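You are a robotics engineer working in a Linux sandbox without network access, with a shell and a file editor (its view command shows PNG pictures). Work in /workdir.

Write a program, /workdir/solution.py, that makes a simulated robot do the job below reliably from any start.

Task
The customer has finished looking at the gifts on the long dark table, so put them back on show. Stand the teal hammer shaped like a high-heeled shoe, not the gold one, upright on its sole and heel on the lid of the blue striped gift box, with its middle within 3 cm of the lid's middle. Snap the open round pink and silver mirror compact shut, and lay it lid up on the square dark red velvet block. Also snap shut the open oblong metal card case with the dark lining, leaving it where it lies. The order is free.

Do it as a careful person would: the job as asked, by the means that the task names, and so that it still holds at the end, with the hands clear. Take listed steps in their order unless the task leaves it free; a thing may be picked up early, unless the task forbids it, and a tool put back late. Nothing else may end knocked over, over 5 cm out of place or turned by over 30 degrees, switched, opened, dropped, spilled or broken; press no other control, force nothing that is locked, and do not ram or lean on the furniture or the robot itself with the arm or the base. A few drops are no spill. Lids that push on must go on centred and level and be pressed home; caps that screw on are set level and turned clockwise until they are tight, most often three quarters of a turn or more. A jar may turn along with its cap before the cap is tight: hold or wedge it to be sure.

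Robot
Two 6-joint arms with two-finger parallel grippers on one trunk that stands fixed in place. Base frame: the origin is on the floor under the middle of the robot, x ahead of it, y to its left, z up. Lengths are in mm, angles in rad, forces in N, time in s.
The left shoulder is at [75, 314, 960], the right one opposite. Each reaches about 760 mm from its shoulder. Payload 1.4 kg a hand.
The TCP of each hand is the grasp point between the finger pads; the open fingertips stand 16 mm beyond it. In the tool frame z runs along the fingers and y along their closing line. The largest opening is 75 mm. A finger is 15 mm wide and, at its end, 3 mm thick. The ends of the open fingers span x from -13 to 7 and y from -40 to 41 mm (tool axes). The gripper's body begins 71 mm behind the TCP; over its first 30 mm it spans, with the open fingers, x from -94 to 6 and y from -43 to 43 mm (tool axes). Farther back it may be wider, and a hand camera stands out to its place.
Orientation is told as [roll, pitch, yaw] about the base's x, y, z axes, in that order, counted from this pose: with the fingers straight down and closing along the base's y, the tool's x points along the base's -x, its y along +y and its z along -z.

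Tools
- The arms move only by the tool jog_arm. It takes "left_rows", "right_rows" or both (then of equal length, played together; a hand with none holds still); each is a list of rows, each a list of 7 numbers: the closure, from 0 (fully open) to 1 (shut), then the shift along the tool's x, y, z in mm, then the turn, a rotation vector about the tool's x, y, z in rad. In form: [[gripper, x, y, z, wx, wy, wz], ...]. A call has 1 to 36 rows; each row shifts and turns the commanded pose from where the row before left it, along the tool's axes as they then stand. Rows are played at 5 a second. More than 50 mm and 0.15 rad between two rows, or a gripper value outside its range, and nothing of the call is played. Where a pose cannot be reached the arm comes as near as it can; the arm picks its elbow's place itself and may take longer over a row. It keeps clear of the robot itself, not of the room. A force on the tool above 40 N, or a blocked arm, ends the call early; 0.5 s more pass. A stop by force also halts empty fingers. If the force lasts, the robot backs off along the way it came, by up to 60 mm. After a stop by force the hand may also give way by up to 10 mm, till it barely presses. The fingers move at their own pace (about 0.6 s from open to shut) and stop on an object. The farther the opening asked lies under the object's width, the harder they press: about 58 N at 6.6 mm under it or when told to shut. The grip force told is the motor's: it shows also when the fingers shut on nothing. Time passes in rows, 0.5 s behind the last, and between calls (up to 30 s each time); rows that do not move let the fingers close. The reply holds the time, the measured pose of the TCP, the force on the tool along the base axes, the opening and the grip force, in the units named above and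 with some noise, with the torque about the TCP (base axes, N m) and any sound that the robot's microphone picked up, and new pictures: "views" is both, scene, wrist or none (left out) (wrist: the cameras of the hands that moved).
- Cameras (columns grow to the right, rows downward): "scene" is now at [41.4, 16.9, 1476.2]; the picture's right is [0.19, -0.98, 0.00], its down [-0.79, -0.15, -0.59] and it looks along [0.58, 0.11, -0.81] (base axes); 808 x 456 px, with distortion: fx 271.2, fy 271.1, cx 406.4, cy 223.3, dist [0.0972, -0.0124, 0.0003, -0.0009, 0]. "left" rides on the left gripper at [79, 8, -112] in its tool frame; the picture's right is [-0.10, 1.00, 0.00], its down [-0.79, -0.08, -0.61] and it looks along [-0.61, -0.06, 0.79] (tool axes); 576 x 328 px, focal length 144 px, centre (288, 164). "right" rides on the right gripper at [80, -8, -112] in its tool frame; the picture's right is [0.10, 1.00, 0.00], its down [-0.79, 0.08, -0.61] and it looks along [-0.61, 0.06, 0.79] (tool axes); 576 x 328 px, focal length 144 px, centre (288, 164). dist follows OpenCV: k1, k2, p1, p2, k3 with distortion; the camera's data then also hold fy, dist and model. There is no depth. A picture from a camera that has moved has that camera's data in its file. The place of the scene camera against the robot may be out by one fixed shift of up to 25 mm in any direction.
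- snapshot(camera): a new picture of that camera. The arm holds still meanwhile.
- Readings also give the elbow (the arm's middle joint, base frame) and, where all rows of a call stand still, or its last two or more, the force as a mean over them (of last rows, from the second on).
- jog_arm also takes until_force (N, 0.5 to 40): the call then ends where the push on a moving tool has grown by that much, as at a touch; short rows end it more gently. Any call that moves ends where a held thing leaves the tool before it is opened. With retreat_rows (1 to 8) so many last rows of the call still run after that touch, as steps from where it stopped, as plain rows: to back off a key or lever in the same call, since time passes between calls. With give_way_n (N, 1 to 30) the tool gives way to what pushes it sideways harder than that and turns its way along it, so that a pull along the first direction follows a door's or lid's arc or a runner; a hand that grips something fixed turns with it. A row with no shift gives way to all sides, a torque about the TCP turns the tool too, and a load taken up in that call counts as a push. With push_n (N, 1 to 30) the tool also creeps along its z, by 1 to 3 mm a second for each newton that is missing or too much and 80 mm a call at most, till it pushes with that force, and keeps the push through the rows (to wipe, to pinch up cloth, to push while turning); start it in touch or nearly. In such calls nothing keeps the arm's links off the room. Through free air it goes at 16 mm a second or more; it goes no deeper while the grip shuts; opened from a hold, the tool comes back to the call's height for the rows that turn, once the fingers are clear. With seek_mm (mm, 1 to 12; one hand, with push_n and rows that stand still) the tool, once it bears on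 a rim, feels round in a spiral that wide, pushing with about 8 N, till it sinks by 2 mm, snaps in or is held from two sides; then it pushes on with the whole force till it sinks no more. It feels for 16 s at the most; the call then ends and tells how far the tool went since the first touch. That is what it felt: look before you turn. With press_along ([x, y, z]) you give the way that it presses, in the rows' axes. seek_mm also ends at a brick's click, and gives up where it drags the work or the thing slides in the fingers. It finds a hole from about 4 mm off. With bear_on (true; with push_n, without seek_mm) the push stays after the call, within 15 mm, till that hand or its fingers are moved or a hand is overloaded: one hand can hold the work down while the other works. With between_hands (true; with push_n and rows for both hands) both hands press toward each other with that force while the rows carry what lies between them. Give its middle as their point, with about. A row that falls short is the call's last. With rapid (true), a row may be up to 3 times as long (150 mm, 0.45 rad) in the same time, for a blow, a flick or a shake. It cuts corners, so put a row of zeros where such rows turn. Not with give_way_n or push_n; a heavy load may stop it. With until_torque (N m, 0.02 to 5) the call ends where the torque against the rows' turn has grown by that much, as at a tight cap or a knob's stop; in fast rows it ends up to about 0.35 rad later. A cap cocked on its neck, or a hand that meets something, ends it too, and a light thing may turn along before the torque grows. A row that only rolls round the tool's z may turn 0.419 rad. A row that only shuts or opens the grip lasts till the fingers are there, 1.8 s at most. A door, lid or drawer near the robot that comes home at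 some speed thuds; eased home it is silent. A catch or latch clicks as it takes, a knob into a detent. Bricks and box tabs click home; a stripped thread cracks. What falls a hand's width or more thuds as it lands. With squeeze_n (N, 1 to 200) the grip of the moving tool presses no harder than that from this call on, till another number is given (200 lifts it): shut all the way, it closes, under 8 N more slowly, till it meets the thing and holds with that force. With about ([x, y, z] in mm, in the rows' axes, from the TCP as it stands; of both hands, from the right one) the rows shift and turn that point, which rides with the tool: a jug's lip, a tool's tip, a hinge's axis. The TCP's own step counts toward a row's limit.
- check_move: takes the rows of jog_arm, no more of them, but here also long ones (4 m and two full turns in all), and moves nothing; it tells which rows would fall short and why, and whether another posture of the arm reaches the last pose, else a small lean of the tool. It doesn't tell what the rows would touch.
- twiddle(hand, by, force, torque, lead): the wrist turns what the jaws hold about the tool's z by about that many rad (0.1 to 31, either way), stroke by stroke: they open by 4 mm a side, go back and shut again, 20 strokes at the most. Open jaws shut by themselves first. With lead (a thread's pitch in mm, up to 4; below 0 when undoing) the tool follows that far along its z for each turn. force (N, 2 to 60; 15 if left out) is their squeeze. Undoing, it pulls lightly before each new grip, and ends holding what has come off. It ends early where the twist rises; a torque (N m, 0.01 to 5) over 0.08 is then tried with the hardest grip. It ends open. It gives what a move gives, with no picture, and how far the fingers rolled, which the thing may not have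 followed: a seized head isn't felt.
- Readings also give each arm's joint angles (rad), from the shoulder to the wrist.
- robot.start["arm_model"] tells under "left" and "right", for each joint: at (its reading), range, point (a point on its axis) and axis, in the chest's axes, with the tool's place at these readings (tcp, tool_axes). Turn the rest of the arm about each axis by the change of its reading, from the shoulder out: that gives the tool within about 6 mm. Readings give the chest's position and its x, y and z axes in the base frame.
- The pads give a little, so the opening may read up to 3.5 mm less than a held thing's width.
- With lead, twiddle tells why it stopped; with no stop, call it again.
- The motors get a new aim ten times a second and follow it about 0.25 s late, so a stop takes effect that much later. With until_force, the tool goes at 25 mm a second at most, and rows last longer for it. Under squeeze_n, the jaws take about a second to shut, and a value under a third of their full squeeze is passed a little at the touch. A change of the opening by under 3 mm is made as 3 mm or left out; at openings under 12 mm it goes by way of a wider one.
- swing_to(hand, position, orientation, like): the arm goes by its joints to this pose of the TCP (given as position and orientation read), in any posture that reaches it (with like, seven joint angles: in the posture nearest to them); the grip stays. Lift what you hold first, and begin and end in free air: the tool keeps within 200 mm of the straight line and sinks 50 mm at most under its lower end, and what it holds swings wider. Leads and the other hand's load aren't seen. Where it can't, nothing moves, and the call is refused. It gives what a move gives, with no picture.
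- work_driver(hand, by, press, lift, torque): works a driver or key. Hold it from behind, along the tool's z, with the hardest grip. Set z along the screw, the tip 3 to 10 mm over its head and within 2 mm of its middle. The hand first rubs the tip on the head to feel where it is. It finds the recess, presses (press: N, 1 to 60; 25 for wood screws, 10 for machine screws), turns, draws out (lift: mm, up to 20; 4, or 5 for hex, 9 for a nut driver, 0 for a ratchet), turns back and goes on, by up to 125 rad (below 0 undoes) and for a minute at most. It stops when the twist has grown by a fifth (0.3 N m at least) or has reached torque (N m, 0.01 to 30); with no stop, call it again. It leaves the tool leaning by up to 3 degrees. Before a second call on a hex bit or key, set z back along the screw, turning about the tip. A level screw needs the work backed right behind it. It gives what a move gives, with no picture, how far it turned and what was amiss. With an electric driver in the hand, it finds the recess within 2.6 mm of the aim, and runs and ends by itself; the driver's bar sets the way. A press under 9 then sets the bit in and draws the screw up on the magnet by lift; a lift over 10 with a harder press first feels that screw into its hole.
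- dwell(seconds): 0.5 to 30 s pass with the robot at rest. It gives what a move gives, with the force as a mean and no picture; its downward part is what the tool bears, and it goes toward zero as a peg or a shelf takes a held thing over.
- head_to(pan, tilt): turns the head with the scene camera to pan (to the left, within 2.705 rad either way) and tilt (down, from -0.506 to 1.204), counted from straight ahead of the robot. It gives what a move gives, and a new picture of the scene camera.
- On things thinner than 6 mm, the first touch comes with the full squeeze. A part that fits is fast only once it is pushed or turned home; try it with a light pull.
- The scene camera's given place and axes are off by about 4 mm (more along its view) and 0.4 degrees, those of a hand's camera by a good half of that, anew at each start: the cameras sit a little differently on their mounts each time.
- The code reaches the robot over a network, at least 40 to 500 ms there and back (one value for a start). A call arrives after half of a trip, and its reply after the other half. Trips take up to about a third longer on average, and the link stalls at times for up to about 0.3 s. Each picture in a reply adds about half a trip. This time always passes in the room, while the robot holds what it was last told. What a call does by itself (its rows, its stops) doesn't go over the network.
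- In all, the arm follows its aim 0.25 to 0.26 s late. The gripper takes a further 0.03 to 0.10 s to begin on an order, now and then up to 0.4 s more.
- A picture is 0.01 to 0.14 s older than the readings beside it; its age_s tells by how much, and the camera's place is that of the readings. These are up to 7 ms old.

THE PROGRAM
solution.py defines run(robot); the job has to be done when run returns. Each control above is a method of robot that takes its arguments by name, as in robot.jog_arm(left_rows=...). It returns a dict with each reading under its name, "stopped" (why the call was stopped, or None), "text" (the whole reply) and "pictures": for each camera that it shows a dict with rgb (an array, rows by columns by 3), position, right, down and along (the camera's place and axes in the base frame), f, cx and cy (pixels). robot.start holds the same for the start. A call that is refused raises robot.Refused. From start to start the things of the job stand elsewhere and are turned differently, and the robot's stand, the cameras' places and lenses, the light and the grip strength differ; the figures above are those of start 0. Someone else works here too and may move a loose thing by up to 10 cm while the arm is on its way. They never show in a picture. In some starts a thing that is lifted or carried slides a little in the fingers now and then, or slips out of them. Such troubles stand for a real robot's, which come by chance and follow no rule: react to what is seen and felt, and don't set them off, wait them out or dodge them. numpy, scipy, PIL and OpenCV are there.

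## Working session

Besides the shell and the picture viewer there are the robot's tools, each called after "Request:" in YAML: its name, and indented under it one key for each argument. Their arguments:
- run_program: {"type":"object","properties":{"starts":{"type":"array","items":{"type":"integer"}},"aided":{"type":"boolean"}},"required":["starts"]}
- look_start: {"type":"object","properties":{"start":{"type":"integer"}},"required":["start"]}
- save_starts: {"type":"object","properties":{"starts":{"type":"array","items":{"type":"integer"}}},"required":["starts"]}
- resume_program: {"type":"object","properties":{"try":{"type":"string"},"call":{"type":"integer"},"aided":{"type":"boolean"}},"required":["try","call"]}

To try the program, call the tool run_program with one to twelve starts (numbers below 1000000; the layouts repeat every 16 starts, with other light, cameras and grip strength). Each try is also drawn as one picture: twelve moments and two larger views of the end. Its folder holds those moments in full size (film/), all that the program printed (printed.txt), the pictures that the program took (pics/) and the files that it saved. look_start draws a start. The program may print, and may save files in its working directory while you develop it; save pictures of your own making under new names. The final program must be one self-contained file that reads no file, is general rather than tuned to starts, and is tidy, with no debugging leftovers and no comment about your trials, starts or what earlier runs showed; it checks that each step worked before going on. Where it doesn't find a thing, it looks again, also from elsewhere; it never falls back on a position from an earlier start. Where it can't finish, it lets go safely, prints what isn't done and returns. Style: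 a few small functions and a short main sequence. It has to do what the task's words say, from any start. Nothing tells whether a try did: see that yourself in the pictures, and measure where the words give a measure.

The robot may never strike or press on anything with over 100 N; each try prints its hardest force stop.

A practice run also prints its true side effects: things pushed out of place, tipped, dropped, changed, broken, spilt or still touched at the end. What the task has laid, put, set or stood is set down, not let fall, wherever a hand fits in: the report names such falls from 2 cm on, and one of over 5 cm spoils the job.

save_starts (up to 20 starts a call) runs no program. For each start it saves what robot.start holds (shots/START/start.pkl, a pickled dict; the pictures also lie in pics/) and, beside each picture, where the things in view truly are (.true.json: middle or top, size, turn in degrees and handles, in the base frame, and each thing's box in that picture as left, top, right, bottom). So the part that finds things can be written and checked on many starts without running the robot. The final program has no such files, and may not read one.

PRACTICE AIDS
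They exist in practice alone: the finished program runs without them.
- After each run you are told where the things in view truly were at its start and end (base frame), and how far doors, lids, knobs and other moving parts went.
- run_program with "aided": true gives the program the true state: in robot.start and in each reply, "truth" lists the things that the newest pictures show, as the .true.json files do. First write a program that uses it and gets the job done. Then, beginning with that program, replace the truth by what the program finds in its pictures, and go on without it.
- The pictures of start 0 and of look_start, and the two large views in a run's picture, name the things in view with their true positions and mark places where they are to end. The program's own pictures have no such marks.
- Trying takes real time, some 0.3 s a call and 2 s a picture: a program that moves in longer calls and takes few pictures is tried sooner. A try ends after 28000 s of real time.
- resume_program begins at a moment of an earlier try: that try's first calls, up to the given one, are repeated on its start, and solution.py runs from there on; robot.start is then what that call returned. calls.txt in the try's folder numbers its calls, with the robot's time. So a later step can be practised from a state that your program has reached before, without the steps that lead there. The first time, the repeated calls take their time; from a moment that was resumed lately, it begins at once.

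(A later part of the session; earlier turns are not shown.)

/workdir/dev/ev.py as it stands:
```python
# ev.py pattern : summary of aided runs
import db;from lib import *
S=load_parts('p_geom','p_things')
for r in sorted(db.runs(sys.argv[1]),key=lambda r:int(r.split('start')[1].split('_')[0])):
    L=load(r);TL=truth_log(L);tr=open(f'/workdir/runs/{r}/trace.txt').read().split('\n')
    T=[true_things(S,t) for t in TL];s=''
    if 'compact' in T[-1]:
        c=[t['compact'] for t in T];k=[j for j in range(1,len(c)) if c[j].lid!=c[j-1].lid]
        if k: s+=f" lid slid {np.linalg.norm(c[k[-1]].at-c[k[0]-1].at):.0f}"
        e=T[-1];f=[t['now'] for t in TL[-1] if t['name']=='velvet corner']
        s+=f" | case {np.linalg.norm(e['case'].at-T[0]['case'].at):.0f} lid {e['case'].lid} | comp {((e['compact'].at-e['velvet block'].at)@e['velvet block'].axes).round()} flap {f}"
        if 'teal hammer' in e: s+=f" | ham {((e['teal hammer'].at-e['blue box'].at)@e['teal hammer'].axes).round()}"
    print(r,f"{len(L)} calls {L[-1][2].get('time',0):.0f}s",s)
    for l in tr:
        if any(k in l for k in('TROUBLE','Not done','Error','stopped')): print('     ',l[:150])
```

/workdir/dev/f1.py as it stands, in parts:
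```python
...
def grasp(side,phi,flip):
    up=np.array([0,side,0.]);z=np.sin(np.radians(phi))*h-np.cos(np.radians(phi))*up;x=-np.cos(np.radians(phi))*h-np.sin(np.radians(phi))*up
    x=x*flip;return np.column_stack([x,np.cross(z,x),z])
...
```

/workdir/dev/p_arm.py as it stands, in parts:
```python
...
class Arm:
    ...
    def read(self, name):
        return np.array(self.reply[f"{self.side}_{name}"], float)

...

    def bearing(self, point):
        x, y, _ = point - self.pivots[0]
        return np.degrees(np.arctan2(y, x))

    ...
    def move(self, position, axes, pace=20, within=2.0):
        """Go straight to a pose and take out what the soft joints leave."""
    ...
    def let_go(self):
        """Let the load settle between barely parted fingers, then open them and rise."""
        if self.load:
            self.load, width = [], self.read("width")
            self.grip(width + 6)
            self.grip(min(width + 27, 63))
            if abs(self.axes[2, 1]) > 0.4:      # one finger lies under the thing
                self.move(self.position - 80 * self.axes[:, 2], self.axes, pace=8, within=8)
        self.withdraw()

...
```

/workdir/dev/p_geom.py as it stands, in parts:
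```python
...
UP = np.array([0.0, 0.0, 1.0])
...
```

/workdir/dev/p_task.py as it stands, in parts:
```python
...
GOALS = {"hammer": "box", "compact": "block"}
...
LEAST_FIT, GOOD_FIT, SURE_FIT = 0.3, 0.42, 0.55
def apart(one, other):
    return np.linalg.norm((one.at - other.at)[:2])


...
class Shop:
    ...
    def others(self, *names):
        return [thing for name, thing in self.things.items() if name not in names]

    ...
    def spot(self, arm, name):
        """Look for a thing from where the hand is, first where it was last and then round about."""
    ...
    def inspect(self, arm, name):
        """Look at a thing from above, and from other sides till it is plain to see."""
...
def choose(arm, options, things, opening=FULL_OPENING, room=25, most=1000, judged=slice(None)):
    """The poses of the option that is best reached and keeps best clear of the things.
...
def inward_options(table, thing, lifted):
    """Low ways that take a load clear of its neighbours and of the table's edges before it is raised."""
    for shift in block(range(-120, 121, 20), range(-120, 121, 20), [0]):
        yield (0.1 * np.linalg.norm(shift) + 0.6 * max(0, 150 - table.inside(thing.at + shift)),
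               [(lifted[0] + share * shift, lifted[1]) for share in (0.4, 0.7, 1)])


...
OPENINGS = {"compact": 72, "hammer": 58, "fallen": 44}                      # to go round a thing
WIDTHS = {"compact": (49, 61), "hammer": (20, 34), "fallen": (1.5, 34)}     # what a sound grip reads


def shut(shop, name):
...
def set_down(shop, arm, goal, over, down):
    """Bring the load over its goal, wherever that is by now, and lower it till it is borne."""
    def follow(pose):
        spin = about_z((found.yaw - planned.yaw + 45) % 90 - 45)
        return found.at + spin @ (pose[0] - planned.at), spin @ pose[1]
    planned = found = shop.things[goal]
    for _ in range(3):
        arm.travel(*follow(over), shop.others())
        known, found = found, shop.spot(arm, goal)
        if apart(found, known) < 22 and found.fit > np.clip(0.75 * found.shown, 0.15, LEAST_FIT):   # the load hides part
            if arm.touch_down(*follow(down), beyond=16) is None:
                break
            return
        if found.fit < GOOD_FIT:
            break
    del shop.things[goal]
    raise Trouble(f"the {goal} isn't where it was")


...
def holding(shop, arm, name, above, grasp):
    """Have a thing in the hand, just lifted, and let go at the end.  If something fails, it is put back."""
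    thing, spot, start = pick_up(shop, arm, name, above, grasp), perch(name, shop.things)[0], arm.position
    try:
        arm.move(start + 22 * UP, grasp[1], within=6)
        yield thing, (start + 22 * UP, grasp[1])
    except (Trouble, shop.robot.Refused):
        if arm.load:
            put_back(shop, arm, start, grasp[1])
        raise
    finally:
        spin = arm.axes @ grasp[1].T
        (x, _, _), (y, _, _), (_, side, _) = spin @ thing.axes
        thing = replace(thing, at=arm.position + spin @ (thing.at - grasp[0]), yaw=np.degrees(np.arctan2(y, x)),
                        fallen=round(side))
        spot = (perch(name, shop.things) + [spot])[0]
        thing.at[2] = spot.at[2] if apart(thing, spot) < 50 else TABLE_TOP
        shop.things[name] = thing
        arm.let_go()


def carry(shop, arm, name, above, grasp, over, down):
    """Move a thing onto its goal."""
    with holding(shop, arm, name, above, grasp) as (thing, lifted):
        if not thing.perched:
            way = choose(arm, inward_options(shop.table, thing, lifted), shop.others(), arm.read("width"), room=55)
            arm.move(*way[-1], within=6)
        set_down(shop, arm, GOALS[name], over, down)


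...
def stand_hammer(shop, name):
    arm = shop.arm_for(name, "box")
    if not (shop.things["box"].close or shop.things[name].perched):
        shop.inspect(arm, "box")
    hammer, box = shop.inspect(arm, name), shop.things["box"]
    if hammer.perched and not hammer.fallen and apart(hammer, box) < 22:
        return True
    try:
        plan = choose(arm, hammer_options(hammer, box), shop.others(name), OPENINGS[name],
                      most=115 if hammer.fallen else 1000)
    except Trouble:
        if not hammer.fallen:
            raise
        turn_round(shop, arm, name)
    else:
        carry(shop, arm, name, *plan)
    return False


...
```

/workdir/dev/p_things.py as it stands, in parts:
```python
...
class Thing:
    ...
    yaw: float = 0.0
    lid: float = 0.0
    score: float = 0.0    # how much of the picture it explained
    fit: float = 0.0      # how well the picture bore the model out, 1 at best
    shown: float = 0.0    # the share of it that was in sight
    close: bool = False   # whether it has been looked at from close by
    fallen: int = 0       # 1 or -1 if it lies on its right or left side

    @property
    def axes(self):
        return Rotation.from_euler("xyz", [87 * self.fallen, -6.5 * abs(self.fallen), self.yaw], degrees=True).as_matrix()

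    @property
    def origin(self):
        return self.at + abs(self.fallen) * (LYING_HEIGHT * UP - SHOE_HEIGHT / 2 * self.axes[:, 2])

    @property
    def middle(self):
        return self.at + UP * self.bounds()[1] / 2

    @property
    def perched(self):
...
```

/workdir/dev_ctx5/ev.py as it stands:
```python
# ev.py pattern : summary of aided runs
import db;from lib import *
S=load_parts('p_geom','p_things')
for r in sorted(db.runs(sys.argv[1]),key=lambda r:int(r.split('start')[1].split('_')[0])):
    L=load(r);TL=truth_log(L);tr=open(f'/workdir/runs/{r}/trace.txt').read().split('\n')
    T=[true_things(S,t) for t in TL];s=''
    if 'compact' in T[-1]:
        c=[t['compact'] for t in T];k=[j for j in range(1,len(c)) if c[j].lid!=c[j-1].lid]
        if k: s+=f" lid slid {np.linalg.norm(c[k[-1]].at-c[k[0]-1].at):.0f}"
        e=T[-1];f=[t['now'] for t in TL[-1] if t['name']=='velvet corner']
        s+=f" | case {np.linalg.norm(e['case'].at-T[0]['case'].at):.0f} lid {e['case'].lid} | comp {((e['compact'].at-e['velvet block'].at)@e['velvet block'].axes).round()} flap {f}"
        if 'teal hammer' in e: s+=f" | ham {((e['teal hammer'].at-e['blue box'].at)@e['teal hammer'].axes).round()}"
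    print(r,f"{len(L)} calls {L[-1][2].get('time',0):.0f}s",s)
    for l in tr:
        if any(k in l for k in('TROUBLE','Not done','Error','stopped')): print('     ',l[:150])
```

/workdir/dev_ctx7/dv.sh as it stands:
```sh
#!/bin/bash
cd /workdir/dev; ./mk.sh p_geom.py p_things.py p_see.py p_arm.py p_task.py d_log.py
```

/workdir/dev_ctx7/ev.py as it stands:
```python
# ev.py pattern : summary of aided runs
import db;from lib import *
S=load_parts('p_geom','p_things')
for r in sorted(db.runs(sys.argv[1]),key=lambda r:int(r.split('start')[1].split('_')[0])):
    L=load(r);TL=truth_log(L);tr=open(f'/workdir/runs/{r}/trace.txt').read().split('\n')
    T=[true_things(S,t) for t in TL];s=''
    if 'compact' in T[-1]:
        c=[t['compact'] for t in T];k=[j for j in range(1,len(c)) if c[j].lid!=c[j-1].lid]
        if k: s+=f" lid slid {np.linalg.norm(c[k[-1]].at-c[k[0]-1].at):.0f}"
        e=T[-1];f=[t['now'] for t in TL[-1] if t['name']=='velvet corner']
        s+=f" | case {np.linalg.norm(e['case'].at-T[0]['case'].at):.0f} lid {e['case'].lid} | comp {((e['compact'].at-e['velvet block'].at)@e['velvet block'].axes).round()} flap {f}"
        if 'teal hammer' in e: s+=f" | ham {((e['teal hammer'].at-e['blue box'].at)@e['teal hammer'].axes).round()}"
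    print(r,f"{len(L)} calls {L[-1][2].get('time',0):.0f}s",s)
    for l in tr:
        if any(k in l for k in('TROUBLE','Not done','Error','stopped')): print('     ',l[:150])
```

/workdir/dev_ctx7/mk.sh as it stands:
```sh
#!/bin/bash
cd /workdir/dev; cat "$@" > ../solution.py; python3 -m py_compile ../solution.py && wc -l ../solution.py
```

```bash
cd /workdir/dev; python3 ev.py '037*' | cut -c1-150 | uniq -f1; for s in 411 412 414; do echo == $s; tail -9 ../runs/037_start$s/trace.txt | cut -c1-130 ; done;  awk '/tipped/{f=1} f' ../runs/037_start405/trace.txt | grep -v -E 'Setback|check' | cut -c1-130 | head -48
```

```text
037_start403 360 calls 822s  lid slid 3 | case 3 lid 0 | comp [-2. -4. 30.] flap [13.9] | ham [ 3. -6. 73.]
      196 TROUBLE it is out of reach
037_start405 462 calls 1734s  lid slid 20 | case 0 lid 0 | comp [-4. -7. 30.] flap [13.9] | ham [178.  80. -14.]
      162 TROUBLE it is out of reach
      237 TROUBLE the box isn't where it was
      371 TROUBLE the hammer can't be made out
      458 Not done: standing the hammer on the gift box.
037_start408 258 calls 591s  lid slid 4 | case 1 lid 0 | comp [-8. -4. 30.] flap [14.0] | ham [-4. 16. 73.]
      172 TROUBLE it is out of reach
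037_start409 265 calls 651s  lid slid 10 | case 1 lid 0 | comp [ -4. -11.  30.] flap [13.9] | ham [-3.  4. 73.]
      131 TROUBLE the hammer isn't where it was
      175 TROUBLE it is out of reach
037_start410 352 calls 829s  lid slid 2 | case 0 lid 0 | comp [-5. -4. 30.] flap [14.0] | ham [ 4. -3. 73.]
      130 TROUBLE the hammer isn't where it was
      186 TROUBLE it is out of reach
      264 TROUBLE the box isn't where it was
037_start411 307 calls 770s  lid slid 10 | case 0 lid 0 | comp [ -3. -17.  30.] flap [14.0] | ham [ -8. -24.  73.]
      95   ! stopped in row 3 (right hand): the held thing left the tool; the commanded pose is now the measured one
      95 TROUBLE it slipped out of the fingers
      174   ! stopped in row 16 (left hand): the held thing left the tool; the commanded pose is now the measured one
      174 TROUBLE it slipped out of the fingers
      185 TROUBLE it is out of reach
      303 Not done: standing the hammer on the gift box.
037_start412 314 calls 857s  lid slid 1 | case 1 lid 0 | comp [-6. -7. 30.] flap [13.9] | ham [ -1. -37.  73.]
      190 TROUBLE it is out of reach
      310 Not done: standing the hammer on the gift box.
037_start413 266 calls 674s  lid slid 1 | case 1 lid 0 | comp [-6.  4. 30.] flap [13.9] | ham [ 5. -2. 73.]
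      173 TROUBLE it is out of reach
037_start414 343 calls 972s  lid slid 2 | case 1 lid 0 | comp [-8. -5. 30.] flap [14.0] | ham [-21.  12.  73.]
      200 TROUBLE it is out of reach
      300 TROUBLE the hammer can't be made out
      310 TROUBLE it is out of reach
      339 Not done: standing the hammer on the gift box.
037_start415 257 calls 593s  lid slid 3 | case 0 lid 0 | comp [-4. -5. 30.] flap [13.9] | ham [ 2. -9. 73.]
      164 TROUBLE it is out of reach
== 411
296 survey case (522 70 760) yaw 91 lid 0 fit 0.81 shown 1.00
296 survey compact (702 -302 790) yaw 78 lid 0 fit 0.46 shown 1.00
300 spot hammer teal hammer (689 52 833) yaw 58 lid 0 fit 0.61 shown 1.00 rise -8.5
300 TROUBLE it is out of reach
300 Setback with the hammer: it is out of reach.
303 spot hammer teal hammer (694 49 833) yaw 59 lid 0 fit 0.54 shown 1.00 rise -6.6
303 TROUBLE it is out of reach
303 Setback with the hammer: it is out of reach.
303 Not done: standing the hammer on the gift box.
== 412
302 survey case (434 86 760) yaw 90 lid 0 fit 0.76 shown 1.00
302 survey compact (463 -121 790) yaw -153 lid 0 fit 0.91 shown 1.00
307 spot hammer teal hammer (636 70 833) yaw 80 lid 0 fit 0.52 shown 1.00 rise 3.2
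307 TROUBLE it is out of reach
307 Setback with the hammer: it is out of reach.
310 spot hammer teal hammer (635 73 833) yaw 82 lid 0 fit 0.52 shown 1.00 rise -1.1
310 TROUBLE it is out of reach
310 Setback with the hammer: it is out of reach.
310 Not done: standing the hammer on the gift box.
== 414
332 survey case (437 90 760) yaw 90 lid 0 fit 0.77 shown 1.00
332 survey compact (597 -103 790) yaw 70 lid 0 fit 0.90 shown 1.00
336 spot hammer teal hammer (590 59 833) yaw 90 lid 0 fit 0.61 shown 1.00 rise 5.3
336 TROUBLE it is out of reach
336 Setback with the hammer: it is out of reach.
339 spot hammer teal hammer (587 61 833) yaw 90 lid 0 fit 0.63 shown 1.00 rise 4.7
339 TROUBLE it is out of reach
339 Setback with the hammer: it is out of reach.
339 Not done: standing the hammer on the gift box.
147 tipped -1
153 spot box blue box (641 169 760) yaw -90 lid 0 fit 0.78 shown 0.99 rise 7.3
156 spot hammer teal hammer (534 434 760) yaw 31 lid 0 fit 0.72 shown 0.98 rise 4.1
159 spot hammer teal hammer (534 431 760) yaw 31 lid 0 fit 0.68 shown 1.00 rise 4.1
162 spot hammer teal hammer (534 429 760) yaw 31 lid 0 fit 0.67 shown 1.00 rise 4.1
162 TROUBLE it is out of reach
165 spot hammer teal hammer (535 429 760) yaw 31 lid 0 fit 0.68 shown 1.00 rise 4.1
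165 plan [519. 417. 777.] h-13 t22
165 plan [523. 416. 779.] h167 t-27 [646. 180. 866.] h-25 t40
180 touch -1.7 [ 2.3  0.5 -1.4] w 44.2
182 picked 5.8
198 touch -0.2 [ 0.9  0.5 -0.1] w 5.8
207 spot hammer teal hammer (534 346 760) yaw -19 lid 0 fit 0.68 shown 1.00 rise 7.2
207 plan [517. 347. 779.] h116 t-22 [636. 180. 866.] h25 t42
222 touch 7.8 [ 2.8 -1.5  8.1] w 43.8
224 picked 7.4
228 plan [551. 352. 807.] h116 t-22
237 spot box blue box (669 229 760) yaw -132 lid 0 fit 0.32 shown 0.93 rise 7.2
237 TROUBLE the box isn't where it was
249 touch 0.2 [ 1.1 -0.2  0.4] w 7.4
258 survey blue box (633 162 760) yaw -90 lid 0 fit 0.84 shown 1.00
258 survey teal hammer (541 338 760) yaw -20 lid 0 fit 0.68 shown 1.00
258 survey gold hammer (593 531 760) yaw -1 lid 0 fit 0.53 shown 1.00
258 survey case (480 172 760) yaw 90 lid 0 fit 0.74 shown 1.00
258 survey compact (682 -135 790) yaw 68 lid 0 fit 0.66 shown 1.00
258 survey velvet block (672 -133 760) yaw 94 lid 0 fit 0.50 shown 0.68
261 spot box blue box (642 169 760) yaw -90 lid 0 fit 0.75 shown 0.98 rise 7.4
264 spot hammer teal hammer (530 345 760) yaw -22 lid 0 fit 0.71 shown 1.00 rise 3.7
264 plan [514. 347. 779.] h113 t-22 [637. 180. 866.] h25 t42
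278 touch 4.5 [ 2.9 -0.2  4.7] w 44.2
280 picked 7.4
283 plan [550. 350. 804.] h113 t-22
292 spot box blue box (658 233 760) yaw -122 lid 0 fit 0.28 shown 0.93 rise 3.7
292 TROUBLE the box isn't where it was
304 touch -0.2 [ 1.4 -0.1  0.1] w 7.4
313 survey blue box (633 162 760) yaw -90 lid 0 fit 0.84 shown 1.00
313 survey teal hammer (540 335 760) yaw -22 lid 0 fit 0.71 shown 1.00
313 survey gold hammer (593 531 760) yaw -1 lid 0 fit 0.53 shown 1.00
313 survey case (480 172 760) yaw 90 lid 0 fit 0.74 shown 1.00
313 survey compact (682 -135 790) yaw 68 lid 0 fit 0.66 shown 1.00
313 survey velvet block (672 -133 760) yaw 94 lid 0 fit 0.50 shown 0.68
317 spot box blue box (644 163 760) yaw -91 lid 0 fit 0.80 shown 0.99 rise 10.8
320 spot hammer teal hammer (532 344 760) yaw -26 lid 0 fit 0.65 shown 1.00 rise 1.1
320 plan [515. 347. 779.] h109 t-22 [650. 174. 866.] h-26 t42
335 touch 3.9 [ 2.1 -0.8  4.1] w 44.2
337 picked 7.4
340 plan [549. 349. 802.] h109 t-22
350 spot box blue box (661 167 760) yaw -115 lid 0 fit 0.33 shown 0.75 rise 1.1
```

```bash
cd /workdir/dev; for s in 411 412 414 408; do echo == $s; awk '/tipped|slipped/{f=1} f' ../runs/037_start$s/trace.txt | grep -E 'plan.*h.*h|touch|spot box|833' | awk '/833/{n++} n<2' | tail -5 | cut -c1-120 ; done; sed -n '/^350 spot/,+8p' ../runs/037_start405/trace.txt | cut -c1-120; cat f9.py; python3 f9.py 037_start405 237 292 350
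```

```text
== 411
226 plan [467. 285. 779.] h-96 t-22 [671.  58. 866.] h-30 t42
242 touch 9.8 [ 2.2  1.9 11.4] w 44.0
255 spot box blue box (680 59 760) yaw -92 lid 0 fit 0.66 shown 0.79 rise -9.6
262 touch 4.1 [ 3.3 -1.5  5.4] w 6.9
270 spot hammer teal hammer (694 51 833) yaw 60 lid 0 fit 0.59 shown 1.00 rise -7.0
== 412
234 plan [472. 281. 779.] h-96 t-22 [594.  72. 866.] h-25 t42
251 touch 15.4 [ 4.5  0.9 16.7] w 43.9
262 spot box blue box (615 75 760) yaw -77 lid 0 fit 0.68 shown 0.79 rise -6.1
271 touch 5.8 [ 2.4 -0.5  6.6] w 7.5
279 spot hammer teal hammer (637 74 833) yaw 81 lid 0 fit 0.52 shown 1.00 rise 0.1
== 414
241 plan [489. 299. 779.] h-105 t-22 [591.  78. 866.] h-26 t42
257 touch 15.1 [ 3.6  2.5 16.1] w 43.8
270 spot box blue box (597 85 760) yaw -90 lid 0 fit 0.66 shown 0.75 rise -0.6
277 touch 2.5 [ 3.  -1.2  3.2] w 7.9
306 survey teal hammer (603 54 833) yaw 90 lid 0 fit 0.58 shown 1.00
== 408
212 plan [436. 405. 778.] h135 t-32 [554. 226. 867.] h-26 t38
228 touch 14.8 [ 5.1 -1.7 16.3] w 43.6
239 spot box blue box (549 213 760) yaw -91 lid 0 fit 0.85 shown 0.76 rise -2.7
246 touch 0.6 [ 3.  -0.7  1.5] w 7.3
254 spot hammer teal hammer (565 210 833) yaw -122 lid 0 fit 0.56 shown 0.99 rise -3.4
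350 spot box blue box (661 167 760) yaw -115 lid 0 fit 0.33 shown 0.75 rise 1.1
353 touch 32.4 [-3.5  0.3 29.3] w 7.0
355   ! row 1 (row 1: the arm is stretched; short by 0.0 mm and 0.122 rad)
362 spot hammer teal hammer (771 33 760) yaw -122 lid 0 fit 0.21 shown 1.00 rise 1.1
365 spot hammer teal hammer (748 44 760) yaw -106 lid 0 fit 0.15 shown 1.00 rise 1.1
368 spot hammer teal hammer (753 46 760) yaw -110 lid 0 fit 0.14 shown 1.00 rise 1.1
371 spot hammer teal hammer (752 46 760) yaw -113 lid 0 fit 0.16 shown 1.00 rise 1.1
371 TROUBLE the hammer can't be made out
371 Setback with the hammer: the hammer can't be made out.
# f9.py run i i i : model over given hand pictures, from the last spot before each
import db;from lib import *
S=load_parts('p_geom','p_things','p_see','p_arm','p_task')
run=sys.argv[1];N=pickle.load(open(f'../runs/{run}/notes.pkl','rb'));ims=[];L=load(run)
for d in db.views(S,run):
    if str(d['i']) not in sys.argv[2:]: continue
    n=[n for n in N if n[0]<=d['i'] and n[2]=='hammer'][-1];t=S.Thing(**n[3]);v=db.view(S,d);v.at=v.at+[0,0,n[4]['rise']];f=S.refine_across(v,t)
    print(d['i'],(f.at-t.at).round(),'fit %.2f shown %.2f'%(f.fit,f.shown))
    ims.append(np.hstack([cv2.resize(v.rgb[...,::-1],(457,260)),explain(S,v,f,260)]))
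sheet(ims,1)
237 [-37.  -4. -20.] fit -0.31 shown 0.25
292 [-40.  -2. -10.] fit -0.33 shown 0.26
350 [ -1.  -7. -12.] fit 0.00 shown 0.00
```

View /workdir/v/a.png

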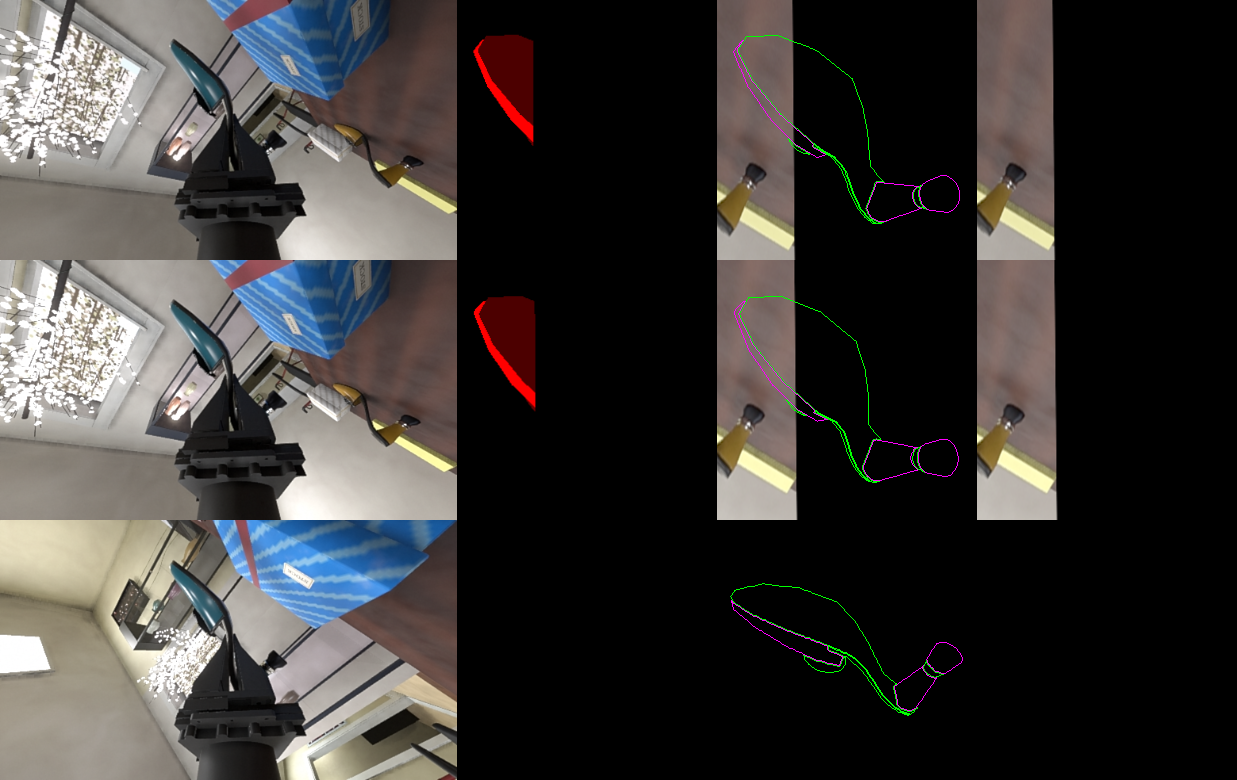

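```bash
cd /workdir/dev; python3 - <<'E'
s=open('p_arm.py').read()
s=s.replace('''    def bearing(self, point):''','''    @property
    def sideways(self):
        """Whether one finger is under the other, and so the camera too low to look down."""
        return abs(self.axes[2, 1]) > 0.4

    def bearing(self, point):''')
s=s.replace("            if abs(self.axes[2, 1]) > 0.4:      # one finger lies under the thing\n","            if self.sideways:\n")
s=s.replace('''then open them and rise."""''','''then open them and get clear."""''')
open('p_arm.py','w').write(s)
s=open('p_task.py').read()
s=s.replace('''        known, found = found, shop.spot(arm, goal)
        if apart(found, known) < 22 and found.fit > np.clip(0.75 * found.shown, 0.15, LEAST_FIT):   # the load hides part
''','''        known, found = found, found if arm.sideways else shop.spot(arm, goal)
        if apart(found, known) < 22 and found.fit > LEAST_FIT:
''')
s=s.replace('''    with holding(shop, arm, name, above, grasp) as (thing, lifted):
        if not thing.perched:
            way = choose(arm, inward_options(shop.table, thing, lifted), shop.others(), arm.read("width"), room=55)
            arm.move(*way[-1], within=6)
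        set_down(shop, arm, GOALS[name], over, down)
''','''    with holding(shop, arm, name, above, grasp) as (thing, gripped):
        if not thing.perched:
            options = inward_options(shop.table, thing, (gripped + LIFT, grasp[1]))
            arm.move(*choose(arm, options, shop.others(), arm.read("width"), room=55)[-1], within=6)
        high = down[1] @ grasp[1].T @ ((gripped - grasp[0]) * UP)   # by this the grip is off along the fingers
        set_down(shop, arm, GOALS[name], (over[0] + high, over[1]), (down[0] + high, down[1]))
''')
s=s.replace('''        arm.move(start + 22 * UP, grasp[1], within=6)
        yield thing, (start + 22 * UP, grasp[1])
''','''        arm.move(start + LIFT, grasp[1], within=6)
        yield thing, start
''')
s=s.replace('''# what a sound grip reads
''','''# what a sound grip reads
LIFT = 22 * UP
''')
s=s.replace('''    if not (shop.things["box"].close or shop.things[name].perched):
        shop.inspect(arm, "box")
    hammer, box''','''    if shop.things[name].fallen or not (shop.things["box"].close or shop.things[name].perched):
        shop.inspect(arm, "box")
    hammer, box''')
open('p_task.py','w').write(s)
E
diff <(sed -n '/^def set_down/,/^def put_back/p' ../dev_ctx7/p_task.py) <(sed -n '/^def set_down/,/^def put_back/p' p_task.py); ./mk.sh p_geom.py p_things.py p_see.py p_arm.py p_task.py d_log.py d_topple.py
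```

```text
9c9
<         known, found = found, shop.spot(arm, goal)
---
>         known, found = found, found if arm.sideways else shop.spot(arm, goal)
1268 ../solution.py
```

Request:
run_program:
  starts: [405,411,412,414,400,402,404,407]
  aided: true

```text
start 405: the program ran to its end; ended at 1038 s after 367 calls; force stops 0; side effects: none; picture: runs/038_start405/film.png
truly, at the start (base frame, mm): shoe hammer middle [586.0, 410.0, 798.0], turned 0.0 degrees; stock box lid middle [640.0, 162.0, 823.0], turned -90.0 degrees; pink mirror compact lid middle [490.0, -167.0, 793.0], turned to 100.1 degrees (shut 0.0, open 115.0); mirror compact middle [485.0, -201.0, 763.0], turned -9.0 degrees; velvet plinth middle [670.0, -131.0, 775.0], turned 95.0 degrees; teal card case lid middle [480.0, 205.0, 803.0], turned to 100.0 degrees (shut 0.0, open 115.0); shoe hammer middle [605.0, 532.0, 798.0], turned 0.0 degrees; card case middle [480.0, 162.0, 765.0], turned -90.0 degrees; order pad middle [520.0, 726.0, 766.0], turned -86.0 degrees; velvet corner middle [636.0, -103.0, 791.0], turned to 14.0 degrees (shut 0.0, open 26.0)
truly, at the end (base frame, mm): shoe hammer middle [628.0, 165.0, 871.0], turned -112.0 degrees; stock box lid middle [640.0, 162.0, 823.0], turned -90.0 degrees; pink mirror compact lid middle [680.0, -131.0, 800.0], turned to -0.0 degrees (shut 0.0, open 115.0); mirror compact middle [680.0, -130.0, 793.0], turned -30.0 degrees; velvet plinth middle [670.0, -131.0, 775.0], turned 95.0 degrees; teal card case lid middle [480.0, 161.0, 773.0], turned to -0.0 degrees (shut 0.0, open 115.0)
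truly, parts that move: pink mirror compact lid turns from 0 (shut) to 115 (open) degrees: 100.1 at the start, -0 to 100.1 on the way, -0 at the end; teal card case lid turns from 0 (shut) to 115 (open) degrees: 100 at the start, -0 to 100 on the way, -0 at the end; velvet corner turns from 0 (shut) to 26 (open) degrees: 14 at the start, 13.9 to 14 on the way, 13.9 at the end; brass tack slides from 0 (shut) to 9 (open) mm: 0 at the start, 0 to 0 on the way, 0 at the end

start 411: the program ran to its end; ended at 604 s after 260 calls; force stops 0; side effects: none; picture: runs/038_start411/film.png
truly, at the start (base frame, mm): shoe hammer middle [541.0, 379.0, 798.0], turned 0.0 degrees; stock box lid middle [678.0, 80.0, 823.0], turned -90.0 degrees; pink mirror compact lid middle [618.0, -178.0, 793.0], turned to 100.1 degrees (shut 0.0, open 115.0); mirror compact middle [603.0, -146.0, 763.0], turned -155.0 degrees; velvet plinth middle [687.0, -290.0, 775.0], turned 52.0 degrees; teal card case lid middle [518.0, 123.0, 803.0], turned to 100.0 degrees (shut 0.0, open 115.0); shoe hammer middle [643.0, 450.0, 798.0], turned 0.0 degrees; card case middle [518.0, 80.0, 765.0], turned -90.0 degrees; order pad middle [470.0, 726.0, 766.0], turned -86.0 degrees; velvet corner middle [682.0, -247.0, 791.0], turned to 14.0 degrees (shut 0.0, open 26.0)
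truly, at the end (base frame, mm): shoe hammer middle [680.0, 80.0, 871.0], turned 61.0 degrees; stock box lid middle [679.0, 80.0, 823.0], turned -90.0 degrees; pink mirror compact lid middle [684.0, -296.0, 800.0], turned to -0.0 degrees (shut 0.0, open 115.0); mirror compact middle [684.0, -296.0, 793.0], turned 108.0 degrees; velvet plinth middle [687.0, -290.0, 775.0], turned 52.0 degrees; teal card case lid middle [519.0, 79.0, 773.0], turned to -0.0 degrees (shut 0.0, open 115.0); order pad middle [470.0, 726.0, 766.0], turned -86.0 degrees; stock box lid middle [550.0, -526.0, 815.0], turned -89.0 degrees
truly, parts that move: pink mirror compact lid turns from 0 (shut) to 115 (open) degrees: 100.1 at the start, -0 to 100.1 on the way, -0 at the end; teal card case lid turns from 0 (shut) to 115 (open) degrees: 100 at the start, -0 to 100 on the way, -0 at the end; velvet corner turns from 0 (shut) to 26 (open) degrees: 14 at the start, 14 to 14 on the way, 14 at the end; brass tack slides from 0 (shut) to 9 (open) mm: 0 at the start, 0 to 0 on the way, 0 at the end

start 412: the program ran to its end; ended at 590 s after 262 calls; force stops 0; side effects: none; picture: runs/038_start412/film.png
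truly, at the start (base frame, mm): shoe hammer middle [522.0, 268.0, 798.0], turned 0.0 degrees; stock box lid middle [590.0, 89.0, 823.0], turned -90.0 degrees; pink mirror compact lid middle [380.0, -253.0, 793.0], turned to 100.1 degrees (shut 0.0, open 115.0); mirror compact middle [415.0, -247.0, 763.0], turned 99.0 degrees; velvet plinth middle [461.0, -116.0, 775.0], turned 11.0 degrees; teal card case lid middle [430.0, 132.0, 803.0], turned to 100.0 degrees (shut 0.0, open 115.0); velvet corner middle [486.0, -80.0, 791.0], turned to 14.0 degrees (shut 0.0, open 26.0); shoe hammer middle [555.0, 459.0, 798.0], turned 0.0 degrees; stock box lid middle [550.0, -476.0, 815.0], turned -89.0 degrees; card case middle [430.0, 89.0, 765.0], turned -90.0 degrees; stock box middle [550.0, -476.0, 790.0], turned -89.0 degrees; order pad middle [470.0, 776.0, 766.0], turned -86.0 degrees; stock box middle [590.0, 89.0, 794.0], turned -90.0 degrees
truly, at the end (base frame, mm): shoe hammer middle [593.0, 94.0, 871.0], turned 64.0 degrees; stock box lid middle [591.0, 89.0, 823.0], turned -90.0 degrees; pink mirror compact lid middle [456.0, -120.0, 800.0], turned to -0.0 degrees (shut 0.0, open 115.0); mirror compact middle [456.0, -121.0, 793.0], turned 115.0 degrees; velvet plinth middle [460.0, -114.0, 775.0], turned 10.0 degrees; teal card case lid middle [430.0, 89.0, 773.0], turned to -0.0 degrees (shut 0.0, open 115.0); order pad middle [470.0, 776.0, 766.0], turned -86.0 degrees; shoe hammer middle [555.0, 459.0, 798.0], turned 0.0 degrees
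truly, parts that move: pink mirror compact lid turns from 0 (shut) to 115 (open) degrees: 100.1 at the start, -0 to 100.1 on the way, -0 at the end; teal card case lid turns from 0 (shut) to 115 (open) degrees: 100 at the start, -0 to 100 on the way, -0 at the end; velvet corner turns from 0 (shut) to 26 (open) degrees: 14 at the start, 13.9 to 14 on the way, 13.9 at the end; brass tack slides from 0 (shut) to 9 (open) mm: 0 at the start, 0 to 0 on the way, 0 at the end

start 414: the program ran to its end; ended at 517 s after 218 calls; force stops 0; side effects: none; picture: runs/038_start414/film.png
truly, at the start (base frame, mm): shoe hammer middle [618.0, 253.0, 798.0], turned 0.0 degrees; stock box lid middle [590.0, 91.0, 823.0], turned -90.0 degrees; pink mirror compact lid middle [465.0, -46.0, 793.0], turned to 100.1 degrees (shut 0.0, open 115.0); mirror compact middle [463.0, -11.0, 763.0], turned -177.0 degrees; velvet plinth middle [586.0, -113.0, 775.0], turned -167.0 degrees; teal card case lid middle [430.0, 134.0, 803.0], turned to 100.0 degrees (shut 0.0, open 115.0); shoe hammer middle [555.0, 461.0, 798.0], turned 0.0 degrees; card case middle [430.0, 91.0, 765.0], turned -90.0 degrees; velvet corner middle [563.0, -150.0, 791.0], turned to 14.0 degrees (shut 0.0, open 26.0); order pad middle [470.0, 776.0, 766.0], turned -86.0 degrees; stock box middle [590.0, 91.0, 794.0], turned -90.0 degrees
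truly, at the end (base frame, mm): shoe hammer middle [600.0, 84.0, 871.0], turned -52.0 degrees; stock box lid middle [594.0, 90.0, 823.0], turned -89.0 degrees; pink mirror compact lid middle [595.0, -105.0, 800.0], turned to -0.0 degrees (shut 0.0, open 115.0); mirror compact middle [595.0, -105.0, 793.0], turned 153.0 degrees; velvet plinth middle [586.0, -113.0, 775.0], turned -167.0 degrees; teal card case lid middle [431.0, 90.0, 773.0], turned to -0.0 degrees (shut 0.0, open 115.0); order pad middle [470.0, 776.0, 766.0], turned -86.0 degrees; shoe hammer middle [555.0, 461.0, 798.0], turned 0.0 degrees
truly, parts that move: pink mirror compact lid turns from 0 (shut) to 115 (open) degrees: 100.1 at the start, -0 to 100.1 on the way, -0 at the end; teal card case lid turns from 0 (shut) to 115 (open) degrees: 100 at the start, -0 to 100 on the way, -0 at the end; velvet corner turns from 0 (shut) to 26 (open) degrees: 14 at the start, 14 to 14 on the way, 14 at the end; brass tack slides from 0 (shut) to 9 (open) mm: 0 at the start, 0 to 0 on the way, 0 at the end

start 400: the program ran to its end; ended at 690 s after 282 calls; force stops 0; side effects: none; picture: runs/038_start400/film.png
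truly, at the start (base frame, mm): shoe hammer middle [522.0, 503.0, 798.0], turned 0.0 degrees; stock box lid middle [540.0, 202.0, 823.0], turned -90.0 degrees; pink mirror compact lid middle [453.0, -72.0, 793.0], turned to 100.1 degrees (shut 0.0, open 115.0); mirror compact middle [442.0, -105.0, 763.0], turned -19.0 degrees; velvet plinth middle [601.0, -16.0, 775.0], turned -152.0 degrees; teal card case lid middle [380.0, 245.0, 803.0], turned to 100.0 degrees (shut 0.0, open 115.0); shoe hammer middle [505.0, 572.0, 798.0], turned 0.0 degrees; card case middle [380.0, 202.0, 765.0], turned -90.0 degrees; order pad middle [420.0, 726.0, 766.0], turned -86.0 degrees; velvet corner middle [589.0, -58.0, 791.0], turned to 14.0 degrees (shut 0.0, open 26.0); stock box middle [540.0, 202.0, 794.0], turned -90.0 degrees
truly, at the end (base frame, mm): shoe hammer middle [543.0, 194.0, 871.0], turned -63.0 degrees; stock box lid middle [541.0, 202.0, 823.0], turned -90.0 degrees; pink mirror compact lid middle [608.0, -8.0, 800.0], turned to -0.0 degrees (shut 0.0, open 115.0); mirror compact middle [608.0, -8.0, 793.0], turned -12.0 degrees; velvet plinth middle [601.0, -16.0, 775.0], turned -152.0 degrees; teal card case lid middle [380.0, 201.0, 773.0], turned to -0.0 degrees (shut 0.0, open 115.0); shoe hammer middle [505.0, 572.0, 798.0], turned 0.0 degrees; order pad middle [420.0, 726.0, 766.0], turned -86.0 degrees; stock box lid middle [500.0, -526.0, 815.0], turned -89.0 degrees; stock box middle [500.0, -526.0, 790.0], turned -89.0 degrees
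truly, parts that move: pink mirror compact lid turns from 0 (shut) to 115 (open) degrees: 100.1 at the start, -0 to 100.1 on the way, -0 at the end; teal card case lid turns from 0 (shut) to 115 (open) degrees: 100 at the start, -0 to 100 on the way, -0 at the end; velvet corner turns from 0 (shut) to 26 (open) degrees: 14 at the start, 14 to 14 on the way, 14 at the end; brass tack slides from 0 (shut) to 9 (open) mm: 0 at the start, 0 to 0 on the way, 0 at the end

start 402: the program ran to its end; ended at 609 s after 259 calls; force stops 0; side effects: none; picture: runs/038_start402/film.png
truly, at the start (base frame, mm): shoe hammer middle [572.0, 263.0, 798.0], turned 0.0 degrees; stock box lid middle [612.0, 80.0, 823.0], turned -90.0 degrees; pink mirror compact lid middle [396.0, -294.0, 793.0], turned to 100.1 degrees (shut 0.0, open 115.0); mirror compact middle [426.0, -276.0, 763.0], turned 120.0 degrees; velvet plinth middle [593.0, -186.0, 775.0], turned 154.0 degrees; teal card case lid middle [452.0, 123.0, 803.0], turned to 100.0 degrees (shut 0.0, open 115.0); shoe hammer middle [577.0, 450.0, 798.0], turned 0.0 degrees; velvet corner middle [552.0, -200.0, 791.0], turned to 14.0 degrees (shut 0.0, open 26.0); card case middle [452.0, 80.0, 765.0], turned -90.0 degrees; order pad middle [420.0, 726.0, 766.0], turned -86.0 degrees
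truly, at the end (base frame, mm): shoe hammer middle [602.0, 86.0, 871.0], turned 65.0 degrees; stock box lid middle [612.0, 80.0, 823.0], turned -90.0 degrees; pink mirror compact lid middle [602.0, -184.0, 800.0], turned to -0.0 degrees (shut 0.0, open 115.0); mirror compact middle [602.0, -184.0, 793.0], turned 129.0 degrees; velvet plinth middle [593.0, -186.0, 775.0], turned 154.0 degrees; teal card case lid middle [452.0, 80.0, 773.0], turned to -0.0 degrees (shut 0.0, open 115.0); order pad middle [420.0, 726.0, 766.0], turned -86.0 degrees; stock box lid middle [500.0, -526.0, 815.0], turned -89.0 degrees; stock box middle [500.0, -526.0, 790.0], turned -89.0 degrees
truly, parts that move: pink mirror compact lid turns from 0 (shut) to 115 (open) degrees: 100.1 at the start, -0 to 100.1 on the way, -0 at the end; teal card case lid turns from 0 (shut) to 115 (open) degrees: 100 at the start, -0 to 100 on the way, -0 at the end; velvet corner turns from 0 (shut) to 26 (open) degrees: 14 at the start, 14 to 14 on the way, 14 at the end; brass tack slides from 0 (shut) to 9 (open) mm: 0 at the start, 0 to 0 on the way, 0 at the end

start 404: the program ran to its end; ended at 640 s after 257 calls; force stops 0; side effects: none; picture: runs/038_start404/film.png
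truly, at the start (base frame, mm): shoe hammer middle [688.0, 261.0, 798.0], turned 0.0 degrees; stock box lid middle [660.0, 80.0, 823.0], turned -90.0 degrees; pink mirror compact lid middle [431.0, -142.0, 793.0], turned to 100.1 degrees (shut 0.0, open 115.0); mirror compact middle [421.0, -109.0, 763.0], turned -163.0 degrees; velvet plinth middle [639.0, -123.0, 775.0], turned 58.0 degrees; teal card case lid middle [500.0, 123.0, 803.0], turned to 100.0 degrees (shut 0.0, open 115.0); shoe hammer middle [625.0, 450.0, 798.0], turned 0.0 degrees; card case middle [500.0, 80.0, 765.0], turned -90.0 degrees; velvet corner middle [629.0, -81.0, 791.0], turned to 14.0 degrees (shut 0.0, open 26.0); order pad middle [470.0, 726.0, 766.0], turned -86.0 degrees
truly, at the end (base frame, mm): shoe hammer middle [666.0, 76.0, 871.0], turned 62.0 degrees; stock box lid middle [661.0, 80.0, 823.0], turned -90.0 degrees; pink mirror compact lid middle [641.0, -129.0, 800.0], turned to -0.0 degrees (shut 0.0, open 115.0); mirror compact middle [641.0, -130.0, 793.0], turned -175.0 degrees; velvet plinth middle [638.0, -123.0, 775.0], turned 58.0 degrees; teal card case lid middle [500.0, 79.0, 773.0], turned to -0.0 degrees (shut 0.0, open 115.0); order pad middle [470.0, 726.0, 766.0], turned -86.0 degrees; stock box lid middle [550.0, -526.0, 815.0], turned -89.0 degrees
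truly, parts that move: pink mirror compact lid turns from 0 (shut) to 115 (open) degrees: 100.1 at the start, -0 to 100.1 on the way, -0 at the end; teal card case lid turns from 0 (shut) to 115 (open) degrees: 100 at the start, -0 to 100 on the way, -0 at the end; velvet corner turns from 0 (shut) to 26 (open) degrees: 14 at the start, 13.9 to 14 on the way, 13.9 at the end; brass tack slides from 0 (shut) to 9 (open) mm: 0 at the start, 0 to 0 on the way, 0 at the end

start 407: the program ran to its end; ended at 1506 s after 497 calls; force stops 0; side effects: hammer shelf tipped; hammer shelf was dropped, not set down; shoe hammer was let fall 6 cm into its place; picture: runs/038_start407/film.png
truly, at the start (base frame, mm): shoe hammer middle [594.0, 478.0, 798.0], turned 0.0 degrees; stock box lid middle [590.0, 202.0, 823.0], turned -90.0 degrees; pink mirror compact lid middle [465.0, -21.0, 793.0], turned to 100.1 degrees (shut 0.0, open 115.0); mirror compact middle [434.0, -4.0, 763.0], turned -119.0 degrees; velvet plinth middle [684.0, -126.0, 775.0], turned -169.0 degrees; teal card case lid middle [430.0, 245.0, 803.0], turned to 100.0 degrees (shut 0.0, open 115.0); card case middle [430.0, 202.0, 765.0], turned -90.0 degrees; shoe hammer middle [555.0, 572.0, 798.0], turned 0.0 degrees; order pad middle [470.0, 776.0, 766.0], turned -86.0 degrees; stock box middle [590.0, 202.0, 794.0], turned -90.0 degrees
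truly, at the end (base frame, mm): shoe hammer middle [484.0, 243.0, 791.0], turned 92.0 degrees; stock box lid middle [605.0, 205.0, 823.0], turned -91.0 degrees; pink mirror compact lid middle [689.0, -119.0, 800.0], turned to -0.0 degrees (shut 0.0, open 115.0); velvet plinth middle [684.0, -126.0, 775.0], turned -169.0 degrees; teal card case lid middle [428.0, 200.0, 773.0], turned to -0.0 degrees (shut 0.0, open 115.0); shoe hammer middle [555.0, 572.0, 798.0], turned 0.0 degrees; order pad middle [470.0, 776.0, 766.0], turned -86.0 degrees
truly, parts that move: pink mirror compact lid turns from 0 (shut) to 115 (open) degrees: 100.1 at the start, -0 to 100.1 on the way, -0 at the end; teal card case lid turns from 0 (shut) to 115 (open) degrees: 100 at the start, -0 to 100 on the way, -0 at the end; velvet corner turns from 0 (shut) to 26 (open) degrees: 14 at the start, 14 to 14 on the way, 14 at the end; brass tack slides from 0 (shut) to 9 (open) mm: 0 at the start, 0 to 0 on the way, 0 at the end
```

```bash
cd /workdir/dev; python3 ev.py '038*' | cut -c1-150 | uniq -f1;  awk '/tipped/{f=1} f' ../runs/038_start407/trace.txt | grep -v -E 'Setback|check|survey [^t]' | cut -c1-130 | head -64
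```

```text
038_start400 283 calls 690s  lid slid 10 | case 1 lid 0 | comp [-10.  -4.  30.] flap [14.0] | ham [ 8. -2. 73.]
      136 TROUBLE the hammer isn't where it was
      185 TROUBLE it is out of reach
038_start402 260 calls 609s  lid slid 4 | case 0 lid 0 | comp [-7. -6. 30.] flap [14.0] | ham [ 1. 12. 73.]
      164 TROUBLE it is out of reach
038_start404 258 calls 639s  lid slid 2 | case 1 lid 0 | comp [-4. -6. 30.] flap [13.9] | ham [-1. -6. 73.]
      163 TROUBLE it is out of reach
038_start405 368 calls 1038s  lid slid 9 | case 1 lid 0 | comp [  0. -10.  30.] flap [13.9] | ham [  2. -12.  73.]
      50 TROUBLE the compact isn't where it was
      269 TROUBLE it is out of reach
038_start407 498 calls 1506s  lid slid 1 | case 3 lid 0 | comp [-6. -6. 30.] flap [14.0] | ham [ 42. 120. -10.]
      198 TROUBLE it is out of reach
      304   ! stopped in row 5 (left hand): the held thing left the tool; the commanded pose is now the measured one
      304 TROUBLE it slipped out of the fingers
      318 TROUBLE the hammer can't be made out
      354 TROUBLE the hand can't get there
      404 TROUBLE it is out of reach
      413 TROUBLE the hammer isn't where it was
      421 TROUBLE it is out of reach
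      432 TROUBLE the hammer isn't where it was
      440 TROUBLE it is out of reach
      448 TROUBLE the hammer isn't where it was
      460 TROUBLE it is out of reach
      474 TROUBLE the hammer isn't where it was
      484 TROUBLE it is out of reach
      493 TROUBLE the hammer isn't where it was
      495 Not done: standing the hammer on the gift box.
038_start411 261 calls 604s  lid slid 16 | case 1 lid 0 | comp [-7. -1. 30.] flap [14.0] | ham [ 0. -1. 73.]
      167 TROUBLE it is out of reach
038_start412 263 calls 590s  lid slid 1 | case 0 lid 0 | comp [-5. -6. 30.] flap [13.9] | ham [ 5.  0. 73.]
      166 TROUBLE it is out of reach
038_start414 219 calls 517s  lid slid 3 | case 1 lid 0 | comp [-11.  -6.  30.] flap [14.0] | ham [ 8.  1. 73.]
151 tipped 1
157 spot box blue box (594 202 760) yaw -90 lid 0 fit 0.78 shown 0.96 rise 3.1
160 spot hammer teal hammer (487 376 760) yaw -20 lid 0 fit 0.73 shown 0.97 rise 6.4
163 spot hammer teal hammer (488 376 760) yaw -22 lid 0 fit 0.71 shown 1.00 rise 4.7
163 plan [445. 393. 814.] h-22 t36 [571. 237. 887.] h-56 t36
174 picked 29.4
181 tipped 1
186 spot box blue box (594 201 760) yaw -90 lid 0 fit 0.79 shown 0.96 rise 3.1
189 spot hammer teal hammer (481 365 760) yaw -29 lid 0 fit 0.65 shown 0.99 rise 2.2
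192 spot hammer teal hammer (482 364 760) yaw -29 lid 0 fit 0.65 shown 1.00 rise 0.1
195 spot box blue box (595 201 760) yaw -90 lid 0 fit 0.81 shown 0.97 rise 3.3
198 spot hammer teal hammer (481 367 760) yaw -29 lid 0 fit 0.66 shown 1.00 rise 0.4
198 TROUBLE it is out of reach
201 spot hammer teal hammer (482 367 760) yaw -29 lid 0 fit 0.64 shown 1.00 rise 1.2
201 plan [466. 378. 777.] h16 t22
201 plan [470. 379. 779.] h-164 t-27 [588. 190. 866.] h-30 t40
215 touch 1.2 [2.  0.5 1.6] w 43.9
217 picked 6.0
232 touch 0.6 [1.8 0.5 1.1] w 6.0
242 spot box blue box (594 201 760) yaw -90 lid 0 fit 0.79 shown 0.98 rise 3.2
245 spot hammer teal hammer (485 410 760) yaw 39 lid 0 fit 0.65 shown 0.97 rise 4.0
245 plan [470. 403. 779.] h-96 t-27 [589. 190. 866.] h-25 t40
261 touch 15.3 [ 3.7  3.  16.2] w 43.4
263 picked 7.8
266 plan [476. 398. 814.] h-96 t-27
278 touch 2.1 [ 2.4 -0.8  3.1] w 7.8
286 spot hammer teal hammer (576 216 833) yaw 51 lid 0 fit 0.65 shown 1.00 rise 5.4
286 plan [547. 180. 887.] h51 t48 [579. 242. 887.] h-65 t48
298 picked 28.9
304   ! stopped in row 5 (left hand): the held thing left the tool; the commanded pose is now the measured one
304 TROUBLE it slipped out of the fingers
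305   ! row 4 (row 4: joint 4 at its end (1 is at the shoulder); short by 10.0 mm and 0.0 rad)
309 spot hammer teal hammer (444 250 760) yaw 145 lid 0 fit 0.18 shown 0.30 rise -1.4
312 spot hammer teal hammer (445 249 760) yaw 145 lid 0 fit 0.22 shown 0.30 rise -1.4
315 spot hammer teal hammer (445 248 760) yaw 146 lid 0 fit 0.23 shown 0.31 rise -1.4
318 spot hammer teal hammer (446 247 760) yaw 146 lid 0 fit 0.34 shown 0.35 rise -1.4
318 TROUBLE the hammer can't be made out
322 survey teal hammer (446 287 760) yaw 139 lid 0 fit 0.60 shown 1.00
326 spot box blue box (610 200 760) yaw -92 lid 0 fit 0.89 shown 0.98 rise 3.6
329 spot hammer teal hammer (451 260 760) yaw 139 lid 0 fit 0.68 shown 0.97 rise -15.2
329 plan [467. 254. 779.] h-86 t-22 [616. 211. 866.] h-27 t42
343 touch 3.6 [1.9 1.7 4.1] w 43.7
345 picked 8.1
348 plan [474. 281. 809.] h-86 t-22
350   ! row 6 (row 6: joint 4 at its end (1 is at the shoulder); short by 12.0 mm and 0.0 rad)
351   ! row 1 (row 1: joint 4 at its end (1 is at the shoulder); short by 7.0 mm and 0.0 rad)
352   ! row 1 (row 1: joint 4 at its end (1 is at the shoulder); short by 12.0 mm and 0.0 rad)
353   ! row 1 (row 1: joint 4 at its end (1 is at the shoulder); short by 12.0 mm and 0.0 rad)
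354   ! row 1 (row 1: joint 4 at its end (1 is at the shoulder); short by 11.0 mm and 0.017 rad)
354 TROUBLE the hand can't get there
356   ! row 1 (row 1: joint 4 at its end (1 is at the shoulder); short by 3.0 mm and 0.035 rad)
357   ! row 2 (row 2: joint 4 at its end (1 is at the shoulder); short by 12.0 mm and 0.07 rad)
358   ! row 2 (row 2: joint 4 at its end (1 is at the shoulder); short by 10.0 mm and 0.052 rad)
359   ! row 1 (row 1: joint 4 at its end (1 is at the shoulder); short by 3.0 mm and 0.017 rad)
360   ! row 1 (row 1: joint 4 at its end (1 is at the shoulder); short by 7.0 mm and 0.052 rad)
360 TROUBLE the hand can't get there
387 touch -83.9 [  0.9   0.2 -83.4] w 7.5
392   ! row 3 (row 3: joint 4 at its end (1 is at the shoulder); short by 18.0 mm and 0.0 rad)
397 survey teal hammer (487 271 760) yaw 89 lid 0 fit 0.58 shown 1.00
401 spot box blue box (608 205 760) yaw -92 lid 0 fit 0.80 shown 1.00 rise 2.5
404 spot hammer teal hammer (488 243 760) yaw 90 lid 0 fit 0.59 shown 0.84 rise -5.7
404 TROUBLE it is out of reach
407 spot hammer teal hammer (487 242 760) yaw 89 lid 0 fit 0.64 shown 0.78 rise -4.9
407 plan [460. 302. 778.] h-91 t-16
```

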